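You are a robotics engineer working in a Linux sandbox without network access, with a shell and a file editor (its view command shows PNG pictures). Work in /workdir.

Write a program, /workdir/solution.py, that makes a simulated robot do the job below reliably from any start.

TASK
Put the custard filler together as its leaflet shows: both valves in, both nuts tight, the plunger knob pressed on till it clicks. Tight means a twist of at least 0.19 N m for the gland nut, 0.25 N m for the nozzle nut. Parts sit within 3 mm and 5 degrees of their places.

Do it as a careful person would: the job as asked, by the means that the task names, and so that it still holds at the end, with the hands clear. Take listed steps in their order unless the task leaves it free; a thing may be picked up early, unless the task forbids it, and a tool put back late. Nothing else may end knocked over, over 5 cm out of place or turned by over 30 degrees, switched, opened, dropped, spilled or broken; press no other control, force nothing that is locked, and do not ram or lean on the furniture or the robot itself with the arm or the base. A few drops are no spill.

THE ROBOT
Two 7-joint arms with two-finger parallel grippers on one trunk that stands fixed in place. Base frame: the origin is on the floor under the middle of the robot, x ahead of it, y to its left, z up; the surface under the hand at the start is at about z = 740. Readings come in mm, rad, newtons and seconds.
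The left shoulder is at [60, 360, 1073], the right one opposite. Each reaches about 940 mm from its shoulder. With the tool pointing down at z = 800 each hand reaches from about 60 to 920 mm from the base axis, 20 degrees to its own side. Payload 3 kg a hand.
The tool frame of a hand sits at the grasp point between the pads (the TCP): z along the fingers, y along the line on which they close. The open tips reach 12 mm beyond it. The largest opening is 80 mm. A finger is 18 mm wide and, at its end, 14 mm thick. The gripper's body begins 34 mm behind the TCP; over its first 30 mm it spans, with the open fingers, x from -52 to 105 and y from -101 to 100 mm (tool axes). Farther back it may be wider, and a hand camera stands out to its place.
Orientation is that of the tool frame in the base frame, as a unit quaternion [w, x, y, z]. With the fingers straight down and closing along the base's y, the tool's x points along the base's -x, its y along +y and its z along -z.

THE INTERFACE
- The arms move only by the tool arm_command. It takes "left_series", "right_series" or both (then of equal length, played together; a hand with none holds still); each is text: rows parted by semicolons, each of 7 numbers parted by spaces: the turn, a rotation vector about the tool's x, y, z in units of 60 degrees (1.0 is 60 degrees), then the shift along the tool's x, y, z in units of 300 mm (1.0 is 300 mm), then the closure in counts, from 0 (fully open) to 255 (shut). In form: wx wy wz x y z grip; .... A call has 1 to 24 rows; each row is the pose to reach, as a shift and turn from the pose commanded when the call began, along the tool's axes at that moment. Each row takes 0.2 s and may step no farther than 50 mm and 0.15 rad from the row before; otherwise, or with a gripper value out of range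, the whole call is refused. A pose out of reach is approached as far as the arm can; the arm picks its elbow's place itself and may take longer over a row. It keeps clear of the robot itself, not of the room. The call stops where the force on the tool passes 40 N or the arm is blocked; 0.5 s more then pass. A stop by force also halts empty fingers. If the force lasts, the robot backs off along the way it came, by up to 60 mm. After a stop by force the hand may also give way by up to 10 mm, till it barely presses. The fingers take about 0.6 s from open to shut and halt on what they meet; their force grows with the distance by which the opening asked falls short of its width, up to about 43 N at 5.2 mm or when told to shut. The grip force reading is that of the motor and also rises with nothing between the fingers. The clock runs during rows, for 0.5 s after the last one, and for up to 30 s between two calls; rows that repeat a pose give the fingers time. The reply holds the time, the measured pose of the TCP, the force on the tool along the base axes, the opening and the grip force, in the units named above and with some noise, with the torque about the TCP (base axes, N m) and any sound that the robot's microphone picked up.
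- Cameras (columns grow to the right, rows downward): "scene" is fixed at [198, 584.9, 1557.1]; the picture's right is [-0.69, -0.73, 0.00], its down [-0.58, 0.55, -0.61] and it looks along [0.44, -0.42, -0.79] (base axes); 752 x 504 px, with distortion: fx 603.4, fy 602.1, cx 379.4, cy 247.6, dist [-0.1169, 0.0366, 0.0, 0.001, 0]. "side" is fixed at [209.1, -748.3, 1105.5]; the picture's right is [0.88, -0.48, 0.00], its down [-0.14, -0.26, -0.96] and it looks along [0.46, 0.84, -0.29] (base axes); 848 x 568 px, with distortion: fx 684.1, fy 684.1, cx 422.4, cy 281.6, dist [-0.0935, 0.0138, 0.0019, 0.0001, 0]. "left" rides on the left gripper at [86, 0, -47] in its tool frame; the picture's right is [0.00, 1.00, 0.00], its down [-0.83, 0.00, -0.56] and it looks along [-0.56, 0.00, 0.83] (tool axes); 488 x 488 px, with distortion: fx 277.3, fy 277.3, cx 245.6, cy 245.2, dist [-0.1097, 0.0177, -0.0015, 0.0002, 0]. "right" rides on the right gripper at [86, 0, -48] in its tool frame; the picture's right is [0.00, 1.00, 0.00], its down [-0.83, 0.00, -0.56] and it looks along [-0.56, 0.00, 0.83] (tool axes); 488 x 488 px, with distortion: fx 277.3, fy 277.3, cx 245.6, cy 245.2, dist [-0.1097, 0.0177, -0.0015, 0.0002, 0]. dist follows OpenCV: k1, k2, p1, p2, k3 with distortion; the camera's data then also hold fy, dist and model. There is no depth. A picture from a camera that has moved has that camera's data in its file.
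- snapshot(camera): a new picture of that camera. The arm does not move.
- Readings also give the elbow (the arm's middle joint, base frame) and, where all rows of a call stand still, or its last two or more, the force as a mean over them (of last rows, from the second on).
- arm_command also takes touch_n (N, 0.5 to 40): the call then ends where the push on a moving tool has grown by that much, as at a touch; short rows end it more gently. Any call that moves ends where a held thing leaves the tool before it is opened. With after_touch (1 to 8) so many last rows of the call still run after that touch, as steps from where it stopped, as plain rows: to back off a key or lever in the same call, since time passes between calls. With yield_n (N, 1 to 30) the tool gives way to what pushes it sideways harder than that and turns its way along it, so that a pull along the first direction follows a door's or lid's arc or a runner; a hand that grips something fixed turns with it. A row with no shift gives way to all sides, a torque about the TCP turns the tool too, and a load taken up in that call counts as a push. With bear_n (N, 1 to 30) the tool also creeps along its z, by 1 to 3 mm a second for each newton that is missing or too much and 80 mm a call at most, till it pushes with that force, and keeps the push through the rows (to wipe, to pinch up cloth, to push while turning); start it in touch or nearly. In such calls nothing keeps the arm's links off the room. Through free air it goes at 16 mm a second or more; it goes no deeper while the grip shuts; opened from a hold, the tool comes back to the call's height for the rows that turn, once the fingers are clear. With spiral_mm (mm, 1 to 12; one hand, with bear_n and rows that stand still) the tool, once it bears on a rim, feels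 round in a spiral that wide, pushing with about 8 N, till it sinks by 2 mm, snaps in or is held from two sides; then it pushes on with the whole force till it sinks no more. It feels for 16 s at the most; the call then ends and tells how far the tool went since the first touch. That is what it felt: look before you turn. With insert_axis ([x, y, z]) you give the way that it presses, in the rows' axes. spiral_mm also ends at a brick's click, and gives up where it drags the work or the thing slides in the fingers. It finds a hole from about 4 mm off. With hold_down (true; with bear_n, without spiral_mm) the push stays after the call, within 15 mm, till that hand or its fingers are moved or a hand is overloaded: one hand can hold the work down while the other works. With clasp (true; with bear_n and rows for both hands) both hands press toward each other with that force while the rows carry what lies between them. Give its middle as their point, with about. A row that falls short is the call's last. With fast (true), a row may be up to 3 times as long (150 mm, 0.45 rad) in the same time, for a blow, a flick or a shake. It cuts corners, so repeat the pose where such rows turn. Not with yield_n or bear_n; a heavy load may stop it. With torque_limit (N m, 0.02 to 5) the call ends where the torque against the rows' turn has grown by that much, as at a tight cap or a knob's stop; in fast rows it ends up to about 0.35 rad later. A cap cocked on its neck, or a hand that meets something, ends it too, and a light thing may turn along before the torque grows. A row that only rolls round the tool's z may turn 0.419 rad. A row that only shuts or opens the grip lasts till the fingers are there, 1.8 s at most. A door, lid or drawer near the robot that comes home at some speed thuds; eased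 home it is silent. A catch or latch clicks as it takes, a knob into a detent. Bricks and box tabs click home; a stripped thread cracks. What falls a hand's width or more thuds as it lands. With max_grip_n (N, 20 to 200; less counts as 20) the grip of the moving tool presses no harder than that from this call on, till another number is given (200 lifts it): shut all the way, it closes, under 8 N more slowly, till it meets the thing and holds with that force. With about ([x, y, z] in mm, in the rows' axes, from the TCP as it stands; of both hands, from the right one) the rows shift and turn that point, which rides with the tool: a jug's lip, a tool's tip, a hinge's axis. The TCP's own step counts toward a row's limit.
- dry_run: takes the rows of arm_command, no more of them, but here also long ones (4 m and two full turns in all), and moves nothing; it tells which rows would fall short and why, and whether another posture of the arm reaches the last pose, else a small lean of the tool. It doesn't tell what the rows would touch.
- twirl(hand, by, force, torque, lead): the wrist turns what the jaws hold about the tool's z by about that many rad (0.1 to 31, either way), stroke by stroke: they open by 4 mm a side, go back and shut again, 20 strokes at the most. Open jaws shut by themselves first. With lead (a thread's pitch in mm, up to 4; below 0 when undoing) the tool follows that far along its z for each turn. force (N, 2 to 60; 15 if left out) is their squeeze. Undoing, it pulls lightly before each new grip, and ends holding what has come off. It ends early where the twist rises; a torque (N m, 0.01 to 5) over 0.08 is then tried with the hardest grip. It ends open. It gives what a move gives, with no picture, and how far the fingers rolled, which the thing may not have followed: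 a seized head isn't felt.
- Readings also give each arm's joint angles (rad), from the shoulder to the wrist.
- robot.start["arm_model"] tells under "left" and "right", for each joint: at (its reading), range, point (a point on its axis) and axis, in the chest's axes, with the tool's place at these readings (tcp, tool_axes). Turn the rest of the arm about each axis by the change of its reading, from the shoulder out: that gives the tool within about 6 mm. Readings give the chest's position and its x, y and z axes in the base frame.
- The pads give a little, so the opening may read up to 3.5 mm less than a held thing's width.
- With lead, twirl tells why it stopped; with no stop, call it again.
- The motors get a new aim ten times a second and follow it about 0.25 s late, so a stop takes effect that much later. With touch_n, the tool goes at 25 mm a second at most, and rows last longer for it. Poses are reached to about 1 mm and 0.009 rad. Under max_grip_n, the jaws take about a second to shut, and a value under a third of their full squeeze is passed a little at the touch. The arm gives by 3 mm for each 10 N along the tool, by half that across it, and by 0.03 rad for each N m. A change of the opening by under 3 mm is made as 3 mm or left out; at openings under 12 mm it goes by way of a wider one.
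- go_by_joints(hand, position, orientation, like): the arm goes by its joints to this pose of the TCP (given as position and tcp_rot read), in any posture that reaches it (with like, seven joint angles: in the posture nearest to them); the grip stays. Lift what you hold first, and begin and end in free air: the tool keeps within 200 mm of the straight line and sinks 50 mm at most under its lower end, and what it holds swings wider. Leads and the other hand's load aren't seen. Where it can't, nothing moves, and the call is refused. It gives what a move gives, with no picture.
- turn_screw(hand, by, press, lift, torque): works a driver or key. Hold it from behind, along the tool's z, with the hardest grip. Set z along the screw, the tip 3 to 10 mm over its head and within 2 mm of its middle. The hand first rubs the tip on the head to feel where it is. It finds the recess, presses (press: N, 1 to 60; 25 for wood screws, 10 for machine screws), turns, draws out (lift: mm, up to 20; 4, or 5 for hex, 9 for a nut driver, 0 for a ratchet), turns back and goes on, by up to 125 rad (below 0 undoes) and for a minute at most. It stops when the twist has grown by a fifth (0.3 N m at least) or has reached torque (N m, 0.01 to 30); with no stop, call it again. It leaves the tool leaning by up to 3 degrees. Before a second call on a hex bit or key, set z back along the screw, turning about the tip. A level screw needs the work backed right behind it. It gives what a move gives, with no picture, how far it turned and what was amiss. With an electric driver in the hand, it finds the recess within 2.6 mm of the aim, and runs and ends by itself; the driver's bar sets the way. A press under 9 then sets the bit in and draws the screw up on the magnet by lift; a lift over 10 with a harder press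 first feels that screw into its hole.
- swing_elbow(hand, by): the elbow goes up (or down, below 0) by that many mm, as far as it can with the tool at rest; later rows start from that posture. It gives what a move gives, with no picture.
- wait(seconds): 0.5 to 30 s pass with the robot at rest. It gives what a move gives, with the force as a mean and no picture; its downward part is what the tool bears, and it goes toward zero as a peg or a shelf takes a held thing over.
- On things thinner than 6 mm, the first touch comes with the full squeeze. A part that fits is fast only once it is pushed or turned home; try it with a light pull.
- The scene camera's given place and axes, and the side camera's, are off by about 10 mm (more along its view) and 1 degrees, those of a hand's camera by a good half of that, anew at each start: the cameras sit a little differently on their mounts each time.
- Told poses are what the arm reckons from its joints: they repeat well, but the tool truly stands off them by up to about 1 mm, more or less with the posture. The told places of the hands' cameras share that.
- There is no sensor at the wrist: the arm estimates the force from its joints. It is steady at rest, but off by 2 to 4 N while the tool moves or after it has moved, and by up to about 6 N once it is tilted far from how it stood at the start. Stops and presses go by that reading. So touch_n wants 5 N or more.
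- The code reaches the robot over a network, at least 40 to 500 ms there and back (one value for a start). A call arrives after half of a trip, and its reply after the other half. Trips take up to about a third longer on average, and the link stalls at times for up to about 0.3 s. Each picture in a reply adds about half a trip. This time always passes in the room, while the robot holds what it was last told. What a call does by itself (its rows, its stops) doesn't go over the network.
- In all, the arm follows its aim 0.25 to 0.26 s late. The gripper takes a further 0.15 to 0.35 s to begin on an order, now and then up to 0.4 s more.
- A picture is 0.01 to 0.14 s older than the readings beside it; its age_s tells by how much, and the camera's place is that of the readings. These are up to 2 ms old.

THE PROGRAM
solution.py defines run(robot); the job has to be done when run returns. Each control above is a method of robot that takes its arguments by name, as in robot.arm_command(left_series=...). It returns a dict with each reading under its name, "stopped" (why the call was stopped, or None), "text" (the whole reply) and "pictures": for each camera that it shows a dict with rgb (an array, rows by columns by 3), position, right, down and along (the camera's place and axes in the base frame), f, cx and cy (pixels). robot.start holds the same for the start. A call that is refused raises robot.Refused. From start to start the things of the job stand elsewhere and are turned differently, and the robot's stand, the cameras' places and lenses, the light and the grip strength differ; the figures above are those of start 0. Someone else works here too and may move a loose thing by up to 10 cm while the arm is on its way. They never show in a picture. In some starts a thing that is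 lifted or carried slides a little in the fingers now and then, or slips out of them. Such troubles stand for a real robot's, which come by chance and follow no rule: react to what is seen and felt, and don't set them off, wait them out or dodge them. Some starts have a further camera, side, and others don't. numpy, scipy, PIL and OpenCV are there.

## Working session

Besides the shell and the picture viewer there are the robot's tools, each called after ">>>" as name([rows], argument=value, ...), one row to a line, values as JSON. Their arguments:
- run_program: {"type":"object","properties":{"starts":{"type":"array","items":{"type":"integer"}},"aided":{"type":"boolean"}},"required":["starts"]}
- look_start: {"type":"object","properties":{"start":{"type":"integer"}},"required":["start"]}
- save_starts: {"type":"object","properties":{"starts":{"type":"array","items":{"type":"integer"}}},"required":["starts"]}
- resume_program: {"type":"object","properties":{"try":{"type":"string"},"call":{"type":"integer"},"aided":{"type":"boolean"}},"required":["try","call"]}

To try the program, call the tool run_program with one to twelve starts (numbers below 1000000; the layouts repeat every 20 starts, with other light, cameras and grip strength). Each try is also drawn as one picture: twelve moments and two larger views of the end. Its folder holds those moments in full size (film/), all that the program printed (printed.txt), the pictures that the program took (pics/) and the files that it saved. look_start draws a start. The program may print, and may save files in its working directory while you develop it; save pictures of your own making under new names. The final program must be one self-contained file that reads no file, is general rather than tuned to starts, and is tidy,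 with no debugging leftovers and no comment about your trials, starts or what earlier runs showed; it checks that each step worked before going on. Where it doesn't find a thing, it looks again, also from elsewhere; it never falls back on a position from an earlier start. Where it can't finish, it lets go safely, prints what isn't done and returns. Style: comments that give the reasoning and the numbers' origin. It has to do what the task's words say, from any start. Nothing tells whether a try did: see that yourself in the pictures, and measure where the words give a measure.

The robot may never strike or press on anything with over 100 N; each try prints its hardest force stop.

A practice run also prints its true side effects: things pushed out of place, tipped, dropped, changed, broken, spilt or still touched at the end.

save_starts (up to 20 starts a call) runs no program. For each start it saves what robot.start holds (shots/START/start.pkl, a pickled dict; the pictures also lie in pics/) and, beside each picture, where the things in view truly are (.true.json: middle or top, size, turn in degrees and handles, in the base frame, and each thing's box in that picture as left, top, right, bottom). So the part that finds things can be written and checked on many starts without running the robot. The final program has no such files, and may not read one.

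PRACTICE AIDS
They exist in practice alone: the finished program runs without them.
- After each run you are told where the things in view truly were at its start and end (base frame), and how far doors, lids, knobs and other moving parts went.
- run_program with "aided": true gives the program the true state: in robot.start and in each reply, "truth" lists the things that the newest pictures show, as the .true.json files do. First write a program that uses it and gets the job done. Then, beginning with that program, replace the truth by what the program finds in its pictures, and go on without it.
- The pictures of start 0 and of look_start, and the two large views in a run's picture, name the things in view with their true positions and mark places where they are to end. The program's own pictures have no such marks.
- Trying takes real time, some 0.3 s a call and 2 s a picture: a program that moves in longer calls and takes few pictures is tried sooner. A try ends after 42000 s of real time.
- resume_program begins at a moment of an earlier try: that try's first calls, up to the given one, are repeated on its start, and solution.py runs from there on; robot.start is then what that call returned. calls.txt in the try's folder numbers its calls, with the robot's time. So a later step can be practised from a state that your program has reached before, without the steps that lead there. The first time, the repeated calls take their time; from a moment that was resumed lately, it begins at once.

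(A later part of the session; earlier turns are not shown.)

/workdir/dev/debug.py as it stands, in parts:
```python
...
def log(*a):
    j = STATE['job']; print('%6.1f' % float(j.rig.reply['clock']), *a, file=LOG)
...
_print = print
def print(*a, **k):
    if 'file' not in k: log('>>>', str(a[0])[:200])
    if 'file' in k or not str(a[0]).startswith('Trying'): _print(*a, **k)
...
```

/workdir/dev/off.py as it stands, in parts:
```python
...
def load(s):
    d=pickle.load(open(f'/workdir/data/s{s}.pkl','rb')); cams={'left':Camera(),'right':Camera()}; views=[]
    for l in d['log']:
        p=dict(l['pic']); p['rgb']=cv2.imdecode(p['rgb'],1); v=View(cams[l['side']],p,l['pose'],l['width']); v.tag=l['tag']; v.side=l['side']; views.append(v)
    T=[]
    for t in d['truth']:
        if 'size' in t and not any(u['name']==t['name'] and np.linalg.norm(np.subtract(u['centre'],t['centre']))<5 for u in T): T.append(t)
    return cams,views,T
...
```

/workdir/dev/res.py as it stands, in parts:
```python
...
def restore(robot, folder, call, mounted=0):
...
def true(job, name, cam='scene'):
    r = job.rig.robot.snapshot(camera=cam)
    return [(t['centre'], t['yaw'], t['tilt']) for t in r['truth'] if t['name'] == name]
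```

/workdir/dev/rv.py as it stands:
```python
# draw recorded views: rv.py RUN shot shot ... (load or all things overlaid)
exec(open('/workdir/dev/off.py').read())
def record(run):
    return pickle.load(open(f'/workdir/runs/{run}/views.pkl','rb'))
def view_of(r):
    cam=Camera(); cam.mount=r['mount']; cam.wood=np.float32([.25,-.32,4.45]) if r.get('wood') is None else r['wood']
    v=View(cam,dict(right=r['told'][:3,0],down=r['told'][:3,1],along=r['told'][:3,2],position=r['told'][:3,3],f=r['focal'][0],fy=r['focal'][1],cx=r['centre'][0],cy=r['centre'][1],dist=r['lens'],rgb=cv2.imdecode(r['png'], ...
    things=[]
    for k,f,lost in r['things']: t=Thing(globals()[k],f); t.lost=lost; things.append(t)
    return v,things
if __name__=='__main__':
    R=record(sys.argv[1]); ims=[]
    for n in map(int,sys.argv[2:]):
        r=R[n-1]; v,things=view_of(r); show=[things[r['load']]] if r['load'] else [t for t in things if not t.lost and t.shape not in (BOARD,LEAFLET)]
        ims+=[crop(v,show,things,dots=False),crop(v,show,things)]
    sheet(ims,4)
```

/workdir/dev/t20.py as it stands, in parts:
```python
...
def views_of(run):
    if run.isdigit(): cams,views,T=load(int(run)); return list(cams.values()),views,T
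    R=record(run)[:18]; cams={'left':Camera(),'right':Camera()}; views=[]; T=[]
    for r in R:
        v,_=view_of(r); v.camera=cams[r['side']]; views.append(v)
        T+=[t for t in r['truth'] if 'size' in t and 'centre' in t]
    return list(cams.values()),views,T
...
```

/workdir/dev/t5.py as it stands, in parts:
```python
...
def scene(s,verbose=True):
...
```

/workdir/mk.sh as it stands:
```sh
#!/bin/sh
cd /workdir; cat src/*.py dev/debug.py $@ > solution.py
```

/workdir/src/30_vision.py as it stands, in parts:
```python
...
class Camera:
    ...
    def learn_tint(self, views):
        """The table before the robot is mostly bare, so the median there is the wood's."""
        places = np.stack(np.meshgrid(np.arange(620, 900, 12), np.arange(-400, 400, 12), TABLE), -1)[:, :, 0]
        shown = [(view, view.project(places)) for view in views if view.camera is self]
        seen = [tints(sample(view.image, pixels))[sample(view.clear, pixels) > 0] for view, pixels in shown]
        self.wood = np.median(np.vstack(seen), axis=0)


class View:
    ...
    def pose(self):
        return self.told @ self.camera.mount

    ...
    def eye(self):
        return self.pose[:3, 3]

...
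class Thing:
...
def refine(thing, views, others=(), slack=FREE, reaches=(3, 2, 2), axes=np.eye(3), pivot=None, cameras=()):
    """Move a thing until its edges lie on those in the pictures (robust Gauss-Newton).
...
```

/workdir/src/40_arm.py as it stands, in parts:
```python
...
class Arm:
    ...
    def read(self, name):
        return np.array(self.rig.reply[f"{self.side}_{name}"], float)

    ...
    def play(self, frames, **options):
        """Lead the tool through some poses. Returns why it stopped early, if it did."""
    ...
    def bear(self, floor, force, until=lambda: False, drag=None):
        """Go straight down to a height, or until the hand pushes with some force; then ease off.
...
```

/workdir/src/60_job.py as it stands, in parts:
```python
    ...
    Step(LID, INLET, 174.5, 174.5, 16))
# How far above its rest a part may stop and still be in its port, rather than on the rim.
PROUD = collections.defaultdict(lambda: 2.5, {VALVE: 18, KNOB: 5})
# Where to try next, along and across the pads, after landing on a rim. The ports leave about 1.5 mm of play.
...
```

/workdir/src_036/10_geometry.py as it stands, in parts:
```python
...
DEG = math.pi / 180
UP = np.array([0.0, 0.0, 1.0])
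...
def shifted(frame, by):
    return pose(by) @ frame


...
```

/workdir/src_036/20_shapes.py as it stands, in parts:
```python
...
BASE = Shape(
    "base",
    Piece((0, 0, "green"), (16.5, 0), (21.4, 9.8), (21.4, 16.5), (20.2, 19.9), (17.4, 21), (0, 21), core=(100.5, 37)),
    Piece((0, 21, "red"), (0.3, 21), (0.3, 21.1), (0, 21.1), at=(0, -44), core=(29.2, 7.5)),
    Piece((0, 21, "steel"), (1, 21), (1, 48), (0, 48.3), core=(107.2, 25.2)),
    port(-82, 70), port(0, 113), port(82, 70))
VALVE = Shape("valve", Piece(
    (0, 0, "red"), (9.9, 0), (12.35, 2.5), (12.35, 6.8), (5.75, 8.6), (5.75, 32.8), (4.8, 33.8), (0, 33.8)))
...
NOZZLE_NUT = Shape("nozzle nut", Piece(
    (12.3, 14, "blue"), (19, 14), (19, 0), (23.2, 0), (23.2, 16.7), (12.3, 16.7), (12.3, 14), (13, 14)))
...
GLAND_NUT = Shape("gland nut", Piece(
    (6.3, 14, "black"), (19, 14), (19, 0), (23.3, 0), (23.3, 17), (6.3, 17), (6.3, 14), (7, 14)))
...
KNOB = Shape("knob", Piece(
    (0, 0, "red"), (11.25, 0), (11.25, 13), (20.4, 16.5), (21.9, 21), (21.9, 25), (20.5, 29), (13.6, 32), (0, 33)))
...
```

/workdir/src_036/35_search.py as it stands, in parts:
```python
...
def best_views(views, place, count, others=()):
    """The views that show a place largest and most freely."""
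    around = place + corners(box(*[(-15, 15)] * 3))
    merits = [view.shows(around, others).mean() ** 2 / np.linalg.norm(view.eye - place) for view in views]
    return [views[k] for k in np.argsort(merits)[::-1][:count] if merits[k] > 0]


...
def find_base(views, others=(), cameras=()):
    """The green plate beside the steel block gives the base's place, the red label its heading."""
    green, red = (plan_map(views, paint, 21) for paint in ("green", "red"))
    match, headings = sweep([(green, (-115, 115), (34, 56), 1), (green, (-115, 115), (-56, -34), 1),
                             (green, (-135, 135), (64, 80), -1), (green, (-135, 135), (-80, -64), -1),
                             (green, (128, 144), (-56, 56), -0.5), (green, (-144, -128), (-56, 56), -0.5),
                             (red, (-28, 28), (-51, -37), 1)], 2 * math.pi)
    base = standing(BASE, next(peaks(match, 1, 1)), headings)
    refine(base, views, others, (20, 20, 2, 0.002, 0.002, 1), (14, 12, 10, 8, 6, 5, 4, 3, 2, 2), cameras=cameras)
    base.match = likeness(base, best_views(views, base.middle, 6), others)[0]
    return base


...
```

```bash
cd /workdir && sed -n 396,412p runs/036_start512/calls.txt | cut -c1-200; cat > dev/r512.py <<'EOF'

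def run(robot):
    job = restore(robot, '036_start512', 407); arm = job.arms[1]; out = []
    def show(tag):
        t = [x for x in job.rig.robot.snapshot(camera='right')['truth'] if x['name'] in ('nozzle nut', 'filling nozzle', 'filler pump base')] if tag[0] == '*' else []
        _print(tag, arm.pose[:3, 3], 'F', arm.read('contact_force'), [(x['centre'], x['tilt']) for x in t])
    arm.opening = 0
    show('*start'); z = arm.pose[2, 3]
    arm.bear(z - 5, 8); show('borne'); home = arm.aim
    arm.play([shifted(home, -UP * 2.5)] * 3); show('pushed')
    for r in (0.6, 1.2):
        for a in np.arange(0, 361, 60) * DEG:
            arm.play([shifted(home, (r * math.cos(a), r * math.sin(a), -2.5))] * 4); show('r%.1f a%.0f' % (r, a / DEG))
    arm.play([shifted(home, -UP * 2.5)] * 3); show('*end')
    arm.play([shifted(home, -UP * 5)] * 3); show('harder')
EOF
./mk.sh dev/res.py dev/r512.py
```

```text
396 629.3 s snapshot
397 632.1 s arm_command
398 632.3 s snapshot
399 633.7 s arm_command
400 634.8 s arm_command
401 635.9 s arm_command
402 641.2 s arm_command
403 646.4 s arm_command
404 649.8 s arm_command
405 651.3 s arm_command
406 652.7 s arm_command
407 654.2 s arm_command
408 655.7 s arm_command
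409 656.8 s arm_command
410 661.6 s arm_command
411 661.9 s dry_run
412 663.1 s arm_command
```

```bash
cd /workdir && sed -i 's/, 407)/, 409)/' dev/r512.py && ./mk.sh dev/res.py dev/r512.py
```

```text
(no output)
```

>>> resume_program(try="036_start512", call=409, aided=true)

```text
start 512: the program ran to its end; ended at 689 s after 24 calls; force stops 0; side effects: filler union is still touched; picture: runs/043_start512/film.png
truly, at the start (base frame, mm): filler pump base middle [793.0, -19.0, 796.0], turned -96.0 degrees; poppet valve middle [885.0, 181.0, 767.0], turned 97.0 degrees; poppet valve middle [695.0, -260.0, 767.0], turned -90.0 degrees; pump plunger middle [627.0, 489.0, 749.0], turned 4.0 degrees; dose collar middle [577.0, -177.0, 747.0], turned -90.0 degrees; filling nozzle middle [697.0, -303.0, 789.0], turned -90.0 degrees; custard hopper middle [732.0, 310.0, 816.0], turned 69.0 degrees; hopper lid middle [601.0, 133.0, 762.0], turned -1.0 degrees; gland nut middle [589.0, 270.0, 758.0], turned -113.0 degrees; plunger knob middle [821.0, -340.0, 766.0], turned -100.0 degrees; nozzle nut middle [724.0, -418.0, 758.0], turned 57.0 degrees; hopper board middle [724.0, 288.0, 755.0], turned -79.0 degrees; nozzle board middle [755.0, -330.0, 747.0], turned -90.0 degrees
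truly, at the end (base frame, mm): filler pump base middle [793.0, -19.0, 796.0], turned -96.0 degrees; poppet valve middle [803.0, 61.0, 806.0], turned 45.0 degrees; poppet valve middle [784.0, -101.0, 805.0], turned -160.0 degrees; pump plunger middle [627.0, 489.0, 749.0], turned 4.0 degrees; dose collar middle [577.0, -177.0, 747.0], turned -90.0 degrees; filling nozzle middle [785.0, -101.0, 843.0], turned -67.0 degrees; custard hopper middle [732.0, 310.0, 816.0], turned 69.0 degrees; hopper lid middle [601.0, 133.0, 762.0], turned -1.0 degrees; gland nut middle [589.0, 270.0, 758.0], turned -113.0 degrees; plunger knob middle [821.0, -340.0, 766.0], turned -100.0 degrees; nozzle nut middle [784.0, -101.0, 815.0], turned -98.0 degrees; nozzle board middle [755.0, -330.0, 747.0], turned -90.0 degrees; hopper board middle [724.0, 288.0, 755.0], turned -79.0 degrees
*start [ 784.8 -102.6  830.8] F [ 1.9 -0.3  1.2] [([793.0, -19.0, 796.0], 0), ([785.0, -101.0, 843.0], 0), ([784.0, -101.0, 815.0], 0)]
borne [ 784.8 -102.7  830.8] F [ 2.4 -0.2  1.4] []
pushed [ 784.9 -102.7  830.8] F [-0.2 -0.7  6.5] []
r0.6 a0 [ 784.9 -102.7  830.8] F [-0.3 -0.8  6.5] []
r0.6 a60 [ 784.9 -102.7  830.8] F [-0.2 -0.9  6.4] []
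r0.6 a120 [ 784.9 -102.7  830.8] F [-0.4 -0.8  6.6] []
r0.6 a180 [ 784.9 -102.7  830.8] F [-0.4 -0.9  6.6] []
r0.6 a240 [ 784.8 -102.7  830.8] F [2.7 1.1 5.8] []
r0.6 a300 [ 784.9 -102.7  830.8] F [-2.8 -0.3  7. ] []
r0.6 a360 [ 784.9 -102.7  830.8] F [-2.9 -0.5  7.1] []
r1.2 a0 [ 784.9 -102.7  830.7] F [-6.1 -2.3  7.6] []
r1.2 a60 [ 784.9 -102.7  830.7] F [-3.7 -2.7  7.3] []
r1.2 a120 [ 784.8 -102.7  830.7] F [ 1.9 -1.2  6.2] []
r1.2 a180 [ 784.8 -102.7  830.7] F [4.7 0.6 5.4] []
r1.2 a240 [ 784.8 -102.7  830.7] F [2.5 1.  5.8] []
r1.2 a300 [ 784.8 -102.7  830.7] F [-0.1  1.4  6.5] []
r1.2 a360 [ 784.9 -102.7  830.7] F [-6.2 -2.3  7.7] []
*end [ 784.9 -102.7  830.7] F [-0.9 -0.9  6.6] [([793.0, -19.0, 796.0], 0), ([785.0, -101.0, 843.0], 0), ([784.0, -101.0, 815.0], 0)]
harder [ 784.9 -102.7  830.7] F [-2.3 -1.2 10. ] []
```

```bash
cd /workdir; python - <<'EOF'
import glob,re,collections
S=collections.defaultdict(list)
for d in sorted(glob.glob('/workdir/runs/0[23]*')):
    try: L=open(d+'/log.txt').read().splitlines()
    except OSError: continue
    name=''
    for l in L:
        t=l[7:].strip()
        if t.startswith('PICK'): name=t.split(' call')[0][5:]
        m=re.match(r'short (\S+) drop (\S+)',t)
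        if m and m[2]=='0': S[name].append((float(m[1]),d[-12:]))
for k,v in S.items():
    x=sorted(a for a,_ in v); print(k,len(x),'min %.1f med %.1f'%(x[0],x[len(x)//2]),'top',[(a,b) for a,b in sorted(v)[-7:]])
EOF
```

```text
valve 65 min -3.3 med -0.3 top [(0.8, '025_start214'), (0.9, '026_start303'), (3.1, '037_start608'), (5.5, '026_start308'), (8.7, '024_start201'), (10.4, '037_start618'), (11.5, '036_start518')]
nozzle 46 min -0.7 med 0.9 top [(6.5, '024_start217'), (6.5, '024_start217'), (7.1, '/025_start17'), (8.5, '025_start201'), (8.7, '025_start201'), (9.0, '025_start201'), (20.6, '025_start201')]
nozzle nut 39 min -0.2 med 1.0 top [(1.5, '027_start316'), (1.5, '035_start517'), (2.6, '036_start512'), (2.8, '036_start512'), (3.1, '036_start512'), (3.1, '036_start512'), (4.0, '036_start512')]
plunger 31 min -1.1 med -0.0 top [(0.6, '026_start307'), (0.6, '027_start311'), (0.9, '026_start305'), (0.9, '027_start313'), (1.0, '027_start312'), (1.5, '035_start519'), (1.6, '036_start512')]
gland nut 31 min -0.8 med -0.1 top [(0.2, '031_start418'), (0.2, '035_start502'), (0.3, '025_start201'), (0.3, '026_start303'), (0.4, '027_start312'), (0.4, '035_start519'), (1.2, '026_start309')]
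collar 36 min -0.6 med 0.1 top [(35.1, '027_start315'), (35.1, '027_start315'), (35.2, '027_start315'), (35.2, '027_start315'), (35.2, '027_start315'), (35.3, '027_start315'), (35.4, '027_start315')]
knob 31 min -0.3 med 0.7 top [(1.0, '036_start512'), (1.2, '035_start517'), (1.5, '025_start201'), (1.5, '026_start307'), (1.5, '035_start501'), (2.2, '/025_start19'), (3.2, '026_start303')]
hopper 31 min 0.2 med 0.6 top [(1.0, '031_start404'), (1.0, '035_start519'), (1.1, '035_start517'), (1.2, '035_start509'), (1.3, '027_start315'), (1.4, '026_start309'), (1.4, '027_start312')]
lid 31 min -0.0 med 0.7 top [(1.2, '/025_start19'), (1.2, '027_start312'), (1.3, '036_start534'), (1.5, '027_start315'), (1.6, '036_start512'), (1.8, '031_start402'), (2.0, '026_start306')]
```

```bash
cd /workdir && python - <<'EOF'
import glob,re,pickle,numpy as np
X=[]
for d in sorted(glob.glob('/workdir/runs/0[23]*')):
    try: L=open(d+'/log.txt').read(); s=pickle.load(open(d+'/scene.pkl','rb'))
    except Exception: continue
    p=[float(x) for x in re.findall(r'pressed (\S+) \[\]',L)][:2]
    if len(p)==2: X.append((s['base'][1][2,3]-740,*p,*[m[2,3] for m in s['mounts']],d[-12:]))
for x in sorted(X): print('%5.1f | %5.1f %5.1f | mounts z %5.1f %5.1f %s'%x)
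A=np.array([x[:3] for x in X]); print(np.corrcoef(A[:,0],A[:,1:].min(1))[0,1],A[:,1:].std(),(A[:,1:]+A[:,:1]).std())
EOF
```

```text
 -1.1 |   1.0   2.0 | mounts z  -1.9   6.1 027_start310
 -0.7 |   1.1   1.3 | mounts z   3.5  -4.4 035_start501
 -0.7 |   0.9   0.4 | mounts z  -4.8   6.3 027_start316
 -0.7 |   1.3   1.4 | mounts z  -3.4 -12.7 036_start512
 -0.6 |   0.9   0.7 | mounts z   0.8   1.9 031_start418
 -0.6 |   1.4   1.0 | mounts z  -7.5 -12.3 036_start554
 -0.5 |   0.5   1.4 | mounts z  -8.8   4.6 036_start518
 -0.2 |   0.7   0.5 | mounts z  -5.1  -6.1 035_start502
 -0.2 |   1.3   1.5 | mounts z  14.1  -6.6 037_start608
 -0.2 |   1.2   0.2 | mounts z -21.2   1.4 037_start618
 -0.1 |   0.2   0.5 | mounts z  -3.6   6.6 037_start614
 -0.1 |   0.6   0.3 | mounts z  -6.3  -2.2 026_start307
 -0.1 |  -0.8  -0.5 | mounts z  -3.1   6.0 026_start306
  0.0 |  -0.1   0.2 | mounts z  -1.0   6.0 026_start305
  0.2 |  -0.1   0.2 | mounts z   5.3  -4.7 035_start509
  0.2 |   0.9   0.8 | mounts z  -6.0  17.0 031_start401
  0.2 |   0.6   0.0 | mounts z  -5.4 -12.0 027_start311
  0.2 |   0.2  -0.2 | mounts z  -0.2  -0.7 031_start404
  0.3 |  -0.3  -0.3 | mounts z   0.9  -3.6 033_start402
  0.3 |   1.2  -0.1 | mounts z  -9.7  -5.1 024_start204
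  0.3 |  -0.0   0.2 | mounts z  -6.1   2.1 025_start202
  0.4 |  -0.4   1.0 | mounts z   7.7   0.5 026_start308
  0.4 |   0.3  -0.5 | mounts z  11.4  -7.8 024_start216
  0.4 |   0.7  -0.6 | mounts z  -7.7  -7.0 027_start312
  0.4 |   0.0  -0.0 | mounts z   0.7  -3.5 031_start402
  0.4 |   0.4  -0.7 | mounts z   2.5   7.3 /025_start19
  0.5 |   0.0  -0.3 | mounts z   5.2  -7.2 037_start612
  0.6 |  -0.1  -0.1 | mounts z   5.9  11.6 037_start601
  0.7 |  -0.2   0.7 | mounts z   5.1   2.6 025_start201
  0.7 |   0.0  -0.2 | mounts z   2.3   2.0 031_start400
  0.7 |   0.4  -0.5 | mounts z  -3.7 -10.0 027_start313
  0.8 |   1.1  -0.6 | mounts z  -2.0  -4.3 024_start217
  0.9 |  -0.3  -0.8 | mounts z  -7.0 -11.9 026_start303
  1.0 |  -0.5  -0.7 | mounts z  -4.8  -0.8 035_start517
  1.0 |  -1.6  -0.7 | mounts z   5.2  -9.6 025_start200
  1.0 |  -0.5  -0.6 | mounts z  -1.3  -1.0 035_start519
  1.1 |  -0.5   0.3 | mounts z  -8.8 -12.1 036_start534
  1.7 |  -2.0  -1.6 | mounts z  -7.7  -5.9 037_start610
  1.8 |  -1.0  -1.1 | mounts z  -9.0  -9.1 027_start315
  2.2 |  -0.9  -0.9 | mounts z   0.9  -2.1 026_start309
-0.8279048759126312 0.7936623967405788 0.5160249457355424
```

```bash
cd /workdir && export OPENBLAS_NUM_THREADS=1; cat > dev/t45.py <<'EOF'
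exec(open('/workdir/dev/t20.py').read().split("if __name__=='__main__':\n  for run")[0])
for run in sys.argv[1:]:
    cams,views,T=views_of(run); d=pickle.load(open(f'/workdir/runs/{run}/scene.pkl','rb')); out=[]
    for c in cams: c.learn_tint(views[:12])
    for slack in (2,0.3,0.1):
        for c in cams: c.mount=np.eye(4)
        f=d['base'][1].copy(); f[2,3]=740; base=Thing(BASE,f)
        refine(base,views,(),(20,20,slack,0.002,0.002,1),(14,12,10,8,6,5,4,3,2,2),cameras=cams); E=[]
        for k,f in d['parts']:
            th=Thing(globals()[k],f.copy()); c=[t for t in T if NAMES.get(t['name']) is th.shape]
            if not c: continue
            refine(th,best_views(views,th.middle,6),(),(8,8,4,.001,.001,.2),(3,3,2,2)); e=min((th.middle-t['centre'] for t in c),key=np.linalg.norm)
            if np.linalg.norm(e)<5: E.append(e)
        E=np.array(E); out.append('%s: z %.1f mean z %.1f rms %s'%(slack,base.pose[2,3]-740,E[:,2].mean(),np.sqrt((E**2).mean(0)).round(1)))
    print(run,' | '.join(out),flush=True)
EOF
(python dev/t45.py 037_start610 027_start315 026_start309 036_start534 035_start519 037_start618 > /tmp/a.txt 2>&1 &); python dev/t45.py 027_start310 035_start501 036_start512 036_start554 037_start608 031_start401; sleep 5; cat /tmp/a.txt
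```

```text
027_start310 2: z -1.1 mean z -0.7 rms [0.4 0.3 0.9] | 0.3: z -0.8 mean z -0.4 rms [0.4 0.3 0.7] | 0.1: z -0.2 mean z 0.1 rms [0.4 0.2 0.7]
035_start501 2: z -0.7 mean z -0.7 rms [0.5 0.6 0.7] | 0.3: z -0.5 mean z -0.5 rms [0.5 0.6 0.5] | 0.1: z -0.1 mean z -0.1 rms [0.5 0.5 0.2]
036_start512 2: z -0.7 mean z -0.2 rms [0.7 0.4 0.5] | 0.3: z -0.5 mean z -0.0 rms [0.7 0.3 0.5] | 0.1: z -0.1 mean z 0.3 rms [0.7 0.3 0.5]
036_start554 2: z -0.6 mean z -0.7 rms [0.3 0.5 1. ] | 0.3: z -0.4 mean z -0.6 rms [0.3 0.5 0.9] | 0.1: z -0.1 mean z -0.3 rms [0.3 0.5 0.7]
037_start608 2: z -0.2 mean z -0.5 rms [0.7 0.3 0.8] | 0.3: z -0.1 mean z -0.5 rms [0.7 0.3 0.7] | 0.1: z -0.0 mean z -0.4 rms [0.7 0.3 0.7]
031_start401 2: z 0.2 mean z 0.1 rms [0.6 0.3 0.5] | 0.3: z 0.2 mean z 0.1 rms [0.6 0.3 0.5] | 0.1: z 0.0 mean z -0.0 rms [0.6 0.3 0.5]
037_start610 2: z 1.7 mean z 2.0 rms [0.4 0.2 2.1] | 0.3: z 0.9 mean z 1.3 rms [0.5 0.3 1.4] | 0.1: z 0.2 mean z 0.6 rms [0.5 0.4 0.8]
027_start315 2: z 1.7 mean z 1.4 rms [0.5 0.9 1.5] | 0.3: z 1.4 mean z 1.2 rms [0.5 0.9 1.2] | 0.1: z 0.5 mean z 0.4 rms [0.5 0.8 0.6]
026_start309 2: z 2.2 mean z 1.3 rms [0.8 0.8 1.5] | 0.3: z 1.5 mean z 0.7 rms [0.7 0.7 1. ] | 0.1: z 0.3 mean z -0.4 rms [0.7 0.7 0.8]
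036_start534 2: z 1.1 mean z 1.0 rms [0.5 0.4 1.4] | 0.3: z 0.8 mean z 0.7 rms [0.5 0.4 1.2] | 0.1: z 0.2 mean z 0.2 rms [0.5 0.3 1. ]
035_start519 2: z 1.0 mean z 1.2 rms [0.3 0.4 1.2] | 0.3: z 0.6 mean z 0.8 rms [0.3 0.3 0.9] | 0.1: z 0.1 mean z 0.4 rms [0.3 0.3 0.6]
037_start618 2: z -0.1 mean z -0.1 rms [0.5 0.4 0.4] | 0.3: z -0.1 mean z -0.0 rms [0.5 0.4 0.4] | 0.1: z -0.0 mean z 0.1 rms [0.5 0.4 0.4]
```

```bash
cd /workdir && python - <<'EOF'
import glob,json,collections
c=collections.Counter()
for f in glob.glob('shots/*/pics/000_scene.true.json'):
    d=json.load(open(f)); d=d if isinstance(d,list) else d.get('things',d)
    for t in d:
        if t['name']=='filler pump base' and 'centre' in t: c[t['centre'][2]]+=1
print(c)
def edit(p,*pairs):
    s=open(p).read()
    for a,b in pairs:
        assert s.count(a)==1,(s.count(a),a); s=s.replace(a,b)
    open(p,'w').write(s)
edit('src/35_search.py',("(20, 20, 2, 0.002, 0.002, 1), (14, 12, 10, 8, 6, 5, 4, 3, 2, 2), cameras=cameras)","(20, 20, 0.1, 0.002, 0.002, 1), (14, 12, 10, 8, 6, 5, 4, 3, 2, 2), cameras=cameras)"))
edit('src/60_job.py',('''# How far above its rest a part may stop and still be in its port, rather than on the rim.
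PROUD = collections.defaultdict(lambda: 2.5, {VALVE: 18, KNOB: 5})''','''# How far above its rest the hand may stop with a part that is in its port, rather than on the rim.
# A valve may stick on its way in, and a thread may draw its nut a few mm out of the fingers.
PROUD = collections.defaultdict(lambda: 3.0, {VALVE: 18, KNOB: 5, NOZZLE_NUT: 5, GLAND_NUT: 5})'''))
EOF
./mk.sh; cp -r src src_044
```

```text
Counter({796.0: 120})
```

>>> run_program(starts=[727,747,777,760,785,744], aided=true)

```text
start 727: the program ran to its end; ended at 1536 s after 892 calls; force stops 1, the hardest at 40 N; side effects: none; picture: runs/044_start727/film.png
truly, at the start (base frame, mm): filler pump base middle [614.0, -96.0, 796.0], turned 76.0 degrees; poppet valve middle [808.0, 313.0, 767.0], turned -177.0 degrees; poppet valve middle [618.0, -391.0, 767.0], turned -84.0 degrees; pump plunger middle [475.0, 54.0, 790.0], turned 164.0 degrees; dose collar middle [573.0, -280.0, 753.0], turned -79.0 degrees; filling nozzle middle [725.0, -360.0, 789.0], turned -90.0 degrees; custard hopper middle [715.0, 214.0, 816.0], turned -72.0 degrees; hopper lid middle [560.0, 177.0, 764.0], turned 36.0 degrees; gland nut middle [786.0, -18.0, 748.0], turned -175.0 degrees; plunger knob middle [730.0, -460.0, 766.0], turned -90.0 degrees; nozzle nut middle [662.0, -497.0, 758.0], turned 75.0 degrees; hopper board middle [682.0, 221.0, 755.0], turned -82.0 degrees; nozzle board middle [655.0, -430.0, 747.0], turned -90.0 degrees; filler leaflet middle [1018.0, 51.0, 873.0], turned -101.0 degrees
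truly, at the end (base frame, mm): filler pump base middle [613.0, -96.0, 796.0], turned 76.0 degrees; poppet valve middle [594.0, -175.0, 805.0], turned -59.0 degrees; pump plunger middle [613.0, -95.0, 838.0], turned 149.0 degrees; dose collar middle [613.0, -96.0, 866.0], turned -149.0 degrees; filling nozzle middle [633.0, -16.0, 843.0], turned -65.0 degrees; custard hopper middle [594.0, -175.0, 856.0], turned -131.0 degrees; hopper lid middle [594.0, -175.0, 929.0], turned 5.0 degrees; gland nut middle [613.0, -96.0, 850.0], turned 145.0 degrees; plunger knob middle [613.0, -95.0, 890.0], turned -51.0 degrees; nozzle nut middle [632.0, -16.0, 809.0], turned -134.0 degrees; nozzle board middle [655.0, -430.0, 747.0], turned -90.0 degrees
The custard filler is put together.

start 747: the program ran to its end; ended at 1721 s after 842 calls; force stops 1, the hardest at 40 N; side effects: none; picture: runs/044_start747/film.png
truly, at the start (base frame, mm): filler pump base middle [614.0, -97.0, 796.0], turned 76.0 degrees; poppet valve middle [808.0, 313.0, 767.0], turned -178.0 degrees; poppet valve middle [618.0, -391.0, 767.0], turned -84.0 degrees; pump plunger middle [475.0, 54.0, 790.0], turned 164.0 degrees; dose collar middle [573.0, -280.0, 753.0], turned -79.0 degrees; filling nozzle middle [725.0, -360.0, 789.0], turned -90.0 degrees; custard hopper middle [715.0, 213.0, 816.0], turned -72.0 degrees; hopper lid middle [560.0, 176.0, 764.0], turned 36.0 degrees; gland nut middle [786.0, -18.0, 748.0], turned -175.0 degrees; plunger knob middle [730.0, -460.0, 766.0], turned -90.0 degrees; nozzle nut middle [662.0, -497.0, 758.0], turned 75.0 degrees; hopper board middle [682.0, 221.0, 755.0], turned -82.0 degrees; nozzle board middle [655.0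, -430.0, 747.0], turned -90.0 degrees; filler leaflet middle [1018.0, 51.0, 873.0], turned -101.0 degrees
truly, at the end (base frame, mm): filler pump base middle [611.0, -96.0, 796.0], turned 77.0 degrees; poppet valve middle [630.0, -16.0, 805.0], turned 149.0 degrees; poppet valve middle [593.0, -176.0, 805.0], turned -66.0 degrees; pump plunger middle [611.0, -96.0, 838.0], turned 147.0 degrees; dose collar middle [611.0, -96.0, 866.0], turned -149.0 degrees; filling nozzle middle [630.0, -16.0, 843.0], turned -54.0 degrees; custard hopper middle [593.0, -176.0, 856.0], turned -111.0 degrees; hopper lid middle [593.0, -176.0, 929.0], turned 6.0 degrees; gland nut middle [611.0, -96.0, 850.0], turned -149.0 degrees; plunger knob middle [611.0, -95.0, 890.0], turned -48.0 degrees; nozzle nut middle [630.0, -16.0, 809.0], turned -129.0 degrees; nozzle board middle [655.0, -430.0, 747.0], turned -90.0 degrees
The custard filler is put together.

start 777: the program ran to its end; ended at 1543 s after 858 calls; force stops 0; side effects: none; picture: runs/044_start777/film.png
truly, at the start (base frame, mm): filler pump base middle [658.0, -22.0, 796.0], turned -91.0 degrees; poppet valve middle [550.0, -29.0, 757.0], turned 64.0 degrees; poppet valve middle [624.0, -267.0, 767.0], turned 37.0 degrees; pump plunger middle [557.0, 187.0, 800.0], turned -131.0 degrees; dose collar middle [752.0, -207.0, 757.0], turned -26.0 degrees; filling nozzle middle [590.0, -329.0, 789.0], turned 63.0 degrees; custard hopper middle [661.0, 324.0, 816.0], turned -88.0 degrees; hopper lid middle [474.0, 211.0, 764.0], turned 156.0 degrees; gland nut middle [491.0, 340.0, 758.0], turned -167.0 degrees; plunger knob middle [707.0, -329.0, 766.0], turned 60.0 degrees; nozzle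 nut middle [645.0, -415.0, 758.0], turned -90.0 degrees; hopper board middle [597.0, 291.0, 755.0], turned -88.0 degrees; nozzle board middle [655.0, -330.0, 747.0], turned -90.0 degrees; filler leaflet middle [960.0, 170.0, 873.0], turned -104.0 degrees
truly, at the end (base frame, mm): filler pump base middle [658.0, -22.0, 796.0], turned -91.0 degrees; poppet valve middle [660.0, 60.0, 805.0], turned 64.0 degrees; poppet valve middle [657.0, -104.0, 805.0], turned 40.0 degrees; pump plunger middle [658.0, -23.0, 838.0], turned -148.0 degrees; dose collar middle [658.0, -22.0, 866.0], turned -11.0 degrees; filling nozzle middle [657.0, -104.0, 843.0], turned 80.0 degrees; custard hopper middle [660.0, 60.0, 856.0], turned -122.0 degrees; hopper lid middle [660.0, 60.0, 929.0], turned 134.0 degrees; gland nut middle [658.0, -22.0, 850.0], turned 168.0 degrees; plunger knob middle [658.0, -23.0, 890.0], turned 58.0 degrees; nozzle nut middle [657.0, -104.0, 809.0], turned -163.0 degrees; hopper board middle [597.0, 291.0, 755.0], turned -88.0 degrees; nozzle board middle [655.0, -330.0, 747.0], turned -90.0 degrees
The custard filler is put together.

start 760: the program ran to its end; ended at 1557 s after 913 calls; force stops 0; side effects: none; picture: runs/044_start760/film.png
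truly, at the start (base frame, mm): filler pump base middle [613.0, 23.0, 796.0], turned 166.0 degrees; poppet valve middle [408.0, 196.0, 750.0], turned 77.0 degrees; poppet valve middle [621.0, -226.0, 767.0], turned -15.0 degrees; pump plunger middle [452.0, 414.0, 800.0], turned -7.0 degrees; dose collar middle [504.0, -94.0, 747.0], turned 71.0 degrees; filling nozzle middle [565.0, -236.0, 789.0], turned -12.0 degrees; custard hopper middle [593.0, 360.0, 816.0], turned 112.0 degrees; hopper lid middle [485.0, 302.0, 764.0], turned -79.0 degrees; gland nut middle [664.0, 473.0, 758.0], turned -165.0 degrees; plunger knob middle [684.0, -353.0, 766.0], turned 86.0 degrees; nozzle nut middle [595.0, -365.0, 758.0], turned -90.0 degrees; hopper board middle [574.0, 340.0, 755.0], turned -80.0 degrees; nozzle board middle [605.0, -280.0, 747.0], turned -90.0 degrees
truly, at the end (base frame, mm): filler pump base middle [613.0, 23.0, 796.0], turned 167.0 degrees; poppet valve middle [533.0, 42.0, 805.0], turned -136.0 degrees; poppet valve middle [693.0, 4.0, 805.0], turned 41.0 degrees; pump plunger middle [613.0, 23.0, 838.0], turned -44.0 degrees; dose collar middle [613.0, 23.0, 866.0], turned 69.0 degrees; filling nozzle middle [533.0, 42.0, 843.0], turned 7.0 degrees; custard hopper middle [693.0, 4.0, 856.0], turned 82.0 degrees; hopper lid middle [693.0, 3.0, 929.0], turned -98.0 degrees; gland nut middle [613.0, 23.0, 850.0], turned 149.0 degrees; plunger knob middle [613.0, 23.0, 890.0], turned 114.0 degrees; nozzle nut middle [533.0, 42.0, 809.0], turned 10.0 degrees; hopper board middle [574.0, 340.0, 755.0], turned -80.0 degrees; checked napkin middle [725.0, -594.0, 758.0], its own corners [[762.0, -561.0, 741.0], [821.0, -652.0, 741.0], [737.0, -691.0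, 741.0], [595.0, -485.0, 741.0]], 28% lying open; nozzle board middle [605.0, -280.0, 747.0], turned -90.0 degrees
The custard filler is put together.

start 785: the program ran to its end; ended at 1409 s after 820 calls; force stops 0; side effects: none; picture: runs/044_start785/film.png
truly, at the start (base frame, mm): filler pump base middle [547.0, -20.0, 796.0], turned 60.0 degrees; poppet valve middle [489.0, 199.0, 767.0], turned -113.0 degrees; poppet valve middle [489.0, -295.0, 767.0], turned -169.0 degrees; pump plunger middle [713.0, -98.0, 790.0], turned -7.0 degrees; dose collar middle [485.0, -224.0, 757.0], turned -94.0 degrees; filling nozzle middle [580.0, -264.0, 789.0], turned -77.0 degrees; custard hopper middle [623.0, 297.0, 816.0], turned -95.0 degrees; hopper lid middle [404.0, 302.0, 756.0], turned -83.0 degrees; gland nut middle [560.0, 491.0, 748.0], turned 180.0 degrees; plunger knob middle [610.0, -399.0, 766.0], turned 117.0 degrees; nozzle nut middle [501.0, -366.0, 758.0], turned 99.0 degrees; filler leaflet middle [863.0, 225.0, 873.0], turned -85.0 degrees; nozzle board middle [527.0, -347.0, 747.0], turned -77.0 degrees; hopper board middle [575.0, 322.0, 755.0], turned -96.0 degrees
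truly, at the end (base frame, mm): filler pump base middle [546.0, -19.0, 796.0], turned 60.0 degrees; poppet valve middle [588.0, 52.0, 805.0], turned -140.0 degrees; poppet valve middle [506.0, -90.0, 805.0], turned -149.0 degrees; pump plunger middle [546.0, -19.0, 838.0], turned 3.0 degrees; dose collar middle [547.0, -19.0, 866.0], turned -65.0 degrees; filling nozzle middle [587.0, 52.0, 843.0], turned -43.0 degrees; custard hopper middle [506.0, -91.0, 856.0], turned -172.0 degrees; hopper lid middle [506.0, -90.0, 929.0], turned -50.0 degrees; gland nut middle [546.0, -19.0, 850.0], turned 52.0 degrees; plunger knob middle [546.0, -19.0, 890.0], turned 161.0 degrees; nozzle nut middle [587.0, 52.0, 809.0], turned -155.0 degrees; nozzle board middle [527.0, -347.0, 747.0], turned -77.0 degrees; checked napkin middle [675.0, -644.0, 758.0], its own corners [[712.0, -611.0, 741.0], [771.0, -702.0, 741.0], [687.0, -741.0, 741.0], [545.0, -535.0, 741.0]], 28% lying open; hopper board middle [575.0, 322.0, 755.0], turned -96.0 degrees
The custard filler is put together.

start 744: the program ran to its end; ended at 1451 s after 856 calls; force stops 0; side effects: none; picture: runs/044_start744/film.png
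truly, at the start (base frame, mm): filler pump base middle [604.0, 16.0, 796.0], turned -94.0 degrees; poppet valve middle [493.0, 51.0, 757.0], turned 37.0 degrees; poppet valve middle [537.0, -254.0, 767.0], turned -155.0 degrees; pump plunger middle [434.0, 295.0, 790.0], turned -9.0 degrees; dose collar middle [622.0, -450.0, 757.0], turned -5.0 degrees; filling nozzle middle [618.0, -256.0, 789.0], turned -48.0 degrees; custard hopper middle [629.0, 371.0, 816.0], turned -69.0 degrees; hopper lid middle [504.0, 426.0, 764.0], turned 76.0 degrees; gland nut middle [601.0, 459.0, 758.0], turned -90.0 degrees; plunger knob middle [649.0, -353.0, 766.0], turned -98.0 degrees; nozzle nut middle [565.0, -324.0, 758.0], turned 20.0 degrees; nozzle board middle [579.0, -313.0, 747.0], turned -98.0 degrees; hopper board middle [636.0, 346.0, 755.0], turned -80.0 degrees; filler leaflet middle [973.0, 185.0, 873.0], turned -106.0 degrees
truly, at the end (base frame, mm): filler pump base middle [604.0, 15.0, 796.0], turned -94.0 degrees; poppet valve middle [611.0, 97.0, 805.0], turned 53.0 degrees; poppet valve middle [598.0, -66.0, 805.0], turned -148.0 degrees; pump plunger middle [604.0, 15.0, 838.0], turned -36.0 degrees; dose collar middle [605.0, 15.0, 866.0], turned 62.0 degrees; filling nozzle middle [598.0, -66.0, 843.0], turned -26.0 degrees; custard hopper middle [611.0, 96.0, 856.0], turned -129.0 degrees; hopper lid middle [611.0, 97.0, 929.0], turned 51.0 degrees; gland nut middle [604.0, 15.0, 850.0], turned -65.0 degrees; plunger knob middle [604.0, 15.0, 890.0], turned -68.0 degrees; nozzle nut middle [598.0, -67.0, 809.0], turned -39.0 degrees; checked napkin middle [725.0, -594.0, 758.0], its own corners [[762.0, -561.0, 741.0], [821.0, -652.0, 741.0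], [737.0, -691.0, 741.0], [595.0, -485.0, 741.0]], 28% lying open; nozzle board middle [579.0, -313.0, 747.0], turned -98.0 degrees; hopper board middle [636.0, 346.0, 755.0], turned -80.0 degrees
The custard filler is put together.
```

```bash
cd /workdir && export OPENBLAS_NUM_THREADS=1; python brief.py 044; python dev/t36.py 044
```

```text
== 044_start727 1535.5 end cpu 182
hunt:plu0.56 hunt:plu0.65 hunt:noz0.57 J hunt:noz0.55 | valve r0 s0.0 !!call 161 right row 3: the force on the tool passed its limit p0.2 | valve l0 J s-2.1 p0.9 <valve 1.7 5.0d 0.49> [436.1 valve does not sit in its place.] p0.1 | nozzle r0 J s0.9 e | nozzle nut r-40 s1.0 T1090 T1091 | plunger r0 s-0.3 | gland nut r10 s-0.3 J T1082 T1084 | collar r20 s0.2 | knob r0 [1263.5 knob is not where it was.] FIND(knob) | knob r0 s0.4 p0.3 | hopper l0 s0.6 | lid r0 s0.5 [1535.5 The custard filler is put together.]
== 044_start744 1450.8 end cpu 143
hunt:plu0.55 hunt:plu0.62 | valve l0 s0.2 p1.2 <valve 1.1 3.4d 0.45> [280.0 valve does not sit in its place.] p0.6 | valve r0 s-0.2 p-0.3 | nozzle r0 s0.4 e | nozzle nut r-40 s0.5 T882 T1088 T1096 | plunger r0 s-0.3 | gland nut l0 s-0.4 T1082 T1085 | collar r0 J s0.0 e | knob r0 s0.6 p0.2 | hopper l0 s1.0 | lid l0 s0.2 e J [1450.8 The custard filler is put together.]
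== 044_start747 1720.8 end cpu 170
hunt:plu0.56 hunt:plu0.65 hunt:noz0.57 hunt:noz0.55 | valve r0 s0.3 !!call 164 right row 4: the force on the tool passed its limit p0.1 | valve l0 s-0.1 p0.2 e | nozzle r0 s1.2 e | nozzle nut r-40 s1.2 T1090 T1091 | plunger r0 s-0.6 | gland nut l20 s-0.5 T1079 T1080 | collar r20 s0.2 | knob r0 s0.6 p0.1 | hopper l0 J s0.7 | lid r0 s0.5 [1720.8 The custard filler is put together.]
== 044_start760 1557.3 end cpu 132
| valve r0 s-0.4 p0.7 e | valve l-105 DOWN FIND(valve) | valve l66 e s0.3d9 p-0.1 | nozzle r0 s-0.2 e | nozzle nut r-40 s0.0 T1088 T1094 | plunger l0 [822.7 plunger slipped out of fingers.] FIND(plunger) | plunger l0 s-0.0 e | gland nut l0 s0.1 T1089 T1091 | collar r0 J s-0.7 e | knob r0 s-0.2 p1.3 | hopper l0 s0.7 | lid l0 [1431.9 lid is not where it was.] FIND(lid) e | lid l0 s1.1 J [1557.3 The custard filler is put together.]
== 044_start777 1542.5 end cpu 114
| valve l0 s0.2 p0.4 | valve r0 s-0.6 p0.2 | nozzle r0 s0.9 e | nozzle nut r-40 !!heard: thud'] [ 649. [469.9 nozzle nut slipped out of fingers.] FIND(nozzle) | nozzle nut r-40 s0.5 T1085 T1093 | plunger l0 s-0.2 e | gland nut l0 s-0.3 T1091 T1093 | collar r0 s0.1 e | knob r0 s1.1 p0.6 | hopper l0 s0.6 e | lid r0 e s0.1 [1542.5 The custard filler is put together.]
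== 044_start785 1408.9 end cpu 148
hunt:noz0.53 hunt:noz0.58 | valve r0 s-0.9 p-0.1 | valve r0 s-0.3 p0.8 | nozzle r0 s0.2 | nozzle nut r-40 s1.4 T1093 T1097 e | plunger r0 s-0.0 | gland nut l0 J slid#64 [858.1 gland nut is not held as planned.] s-0.0 T1057 T1078 T1081 e | collar l0 s-1.0 | knob r0 s0.3 p0.6 | hopper l0 J s0.3 | lid r0 s-1.0 J [1408.9 The custard filler is put together.]
044_start727 {'valve-': '805/0', 'valve+': '806/5 805/0'} p 0.2 0.9 0.1 0.3 | others tilt>1: {}
044_start744 {'valve-': '806/4 805/1', 'valve+': '805/1 805/0'} p 1.2 0.6 -0.3 0.2 | others tilt>1: {}
044_start747 {'valve-': '805/0', 'valve+': '805/1'} p 0.1 0.2 0.1 | others tilt>1: {}
044_start760 {'valve-': '805/1 805/0', 'valve+': '805/0'} p 0.7 -0.1 1.3 | others tilt>1: {}
044_start777 {'valve-': '805/2 805/1', 'valve+': '805/1 805/0'} p 0.4 0.2 0.6 | others tilt>1: {}
044_start785 {'valve-': '805/0', 'valve+': '805/2'} p -0.1 0.8 0.6 | others tilt>1: {}
```

```bash
cd /workdir && for d in runs/044*; do echo $d; grep -E "stroke .* stop" $d/log.txt | cut -c1-120; done; grep -A3 "passed its limit" runs/044*/log.txt runs/037*/log.txt | cut -c1-260
```

```text
runs/044_start727
 825.2    stroke 1090 49 stop 47.4 [ 2.2 -0.3  0.7] -0.12
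 833.4    stroke 1091 1 stop 47.4 [ 0.4 -0.8 -0.2] 0.06
1136.8    stroke 1082 128 stop 46.7 [ 4.1 -2.8 -1.5] -0.15
1148.2    stroke 1084 2 stop 47.0 [ 1.2 -0.8 -1.5] -0.12
runs/044_start744
 724.3    stroke 882 80 stop 46.7 [ 2.8 -1.1  0.5] 0.47
 760.1    stroke 1088 46 stop 47.0 [ 1.7 -2.2  1.8] -0.17
 769.5    stroke 1096 8 stop 47.2 [ 2.2 -0.2  1.4] 0.26
1074.2    stroke 1082 129 stop 47.0 [-0.3  0.8  0.5] -0.12
1083.8    stroke 1085 4 stop 47.0 [ 3.   0.5 -0.7] -0.02
runs/044_start747
 915.7    stroke 1090 49 stop 47.2 [ 4.2  0.6 -1.2] -0.55
 926.6    stroke 1091 1 stop 47.0 [1.9 1.3 0.1] -0.61
1272.3    stroke 1079 126 stop 47.0 [ 0.8 -0.1  0.8] 0.12
1284.9    stroke 1080 1 stop 47.0 [-0.8 -1.8 -1.9] 0.01
runs/044_start760
 758.8    stroke 1088 47 stop 47.2 [ 3.4 -2.1  1.8] -0.21
 767.6    stroke 1094 6 stop 47.5 [-1.  -2.7  0.2] -0.23
1134.6    stroke 1089 1 stop 47.2 [0.  1.8 1.1] -0.39
1141.7    stroke 1091 2 stop 47.2 [0.9 0.6 2.1] -0.28
runs/044_start777
 769.1    stroke 1085 43 stop 47.3 [-0.3  0.9  2.9] 0.12
 780.0    stroke 1093 8 stop 47.1 [-1.3  0.   2.3] -0.1
1132.7    stroke 1091 2 stop 47.1 [-1.6 -0.2  1. ] -0.13
1140.8    stroke 1093 2 stop 47.1 [-0.5 -1.4  0.7] -0.22
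runs/044_start785
 695.6    stroke 1093 53 stop 47.1 [-1.5 -0.8  0.8] 0.16
 704.2    stroke 1097 4 stop 47.5 [ 1.  -2.1  0.3] -0.37
1026.8    stroke 1057 104 stop 47.1 [2.3 1.1 2.4] 0.09
1040.5    stroke 1078 21 stop 47.1 [2.6 1.5 1. ] -0.11
1048.2    stroke 1081 3 stop 47.1 [0.9 0.8 2.2] 0.0
runs/044_start727/log.txt: 288.8    call 161 right row 3: the force on the tool passed its limit at 40 N (the readings are from after the stop)  [ 595.8 -174.8  834.4] F [0.1 0.  1.7] w 0.0
runs/044_start727/log.txt- 290.5   bear 4.1:1/1 4.0:7/1 4.2:2/0 4.2:1/0
runs/044_start727/log.txt- 290.5    pressed 0.2 []
runs/044_start727/log.txt- 292.6 INSPECT  call 163
--
runs/044_start747/log.txt: 339.9    call 164 right row 4: the force on the tool passed its limit at 40 N (the readings are from after the stop)  [ 595.2 -175.3  834.4] F [-0.3 -0.7  1.9] w 0.0
runs/044_start747/log.txt- 342.7   bear 4.1:-0/1 4.0:5/0 4.0:12/4 4.1:2/1 4.0:1/1
runs/044_start747/log.txt- 342.7    pressed 0.1 []
runs/044_start747/log.txt- 345.2 INSPECT  call 166
--
runs/037_start614/log.txt: 220.3    call 147 right row 8: the force on the tool passed its limit at 40 N (the readings are from after the stop)  [764.5   0.2 836. ] F [ 0.3 -2.1  0.1] w 7.0
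runs/037_start614/log.txt- 236.9   bear 4.6:0/2 4.3:5/3 4.3:9/4 4.7:13/6 4.4:25/8 4.4:27/8 4.1:26/8 4.2:29/9 4.3:-1/2
runs/037_start614/log.txt- 236.9   drift [-0.  0. -0.] 0.0,0.0 0.2,-0.1 0.0,-0.1 0.7,0.4 -0.3,0.0 -0.1,0.2 0.5,0.2 0.7,0.3 -0.3,-0.2 -0.1,-0.1 0.0,0.0
runs/037_start614/log.txt- 236.9    pressed 0.2 []
```

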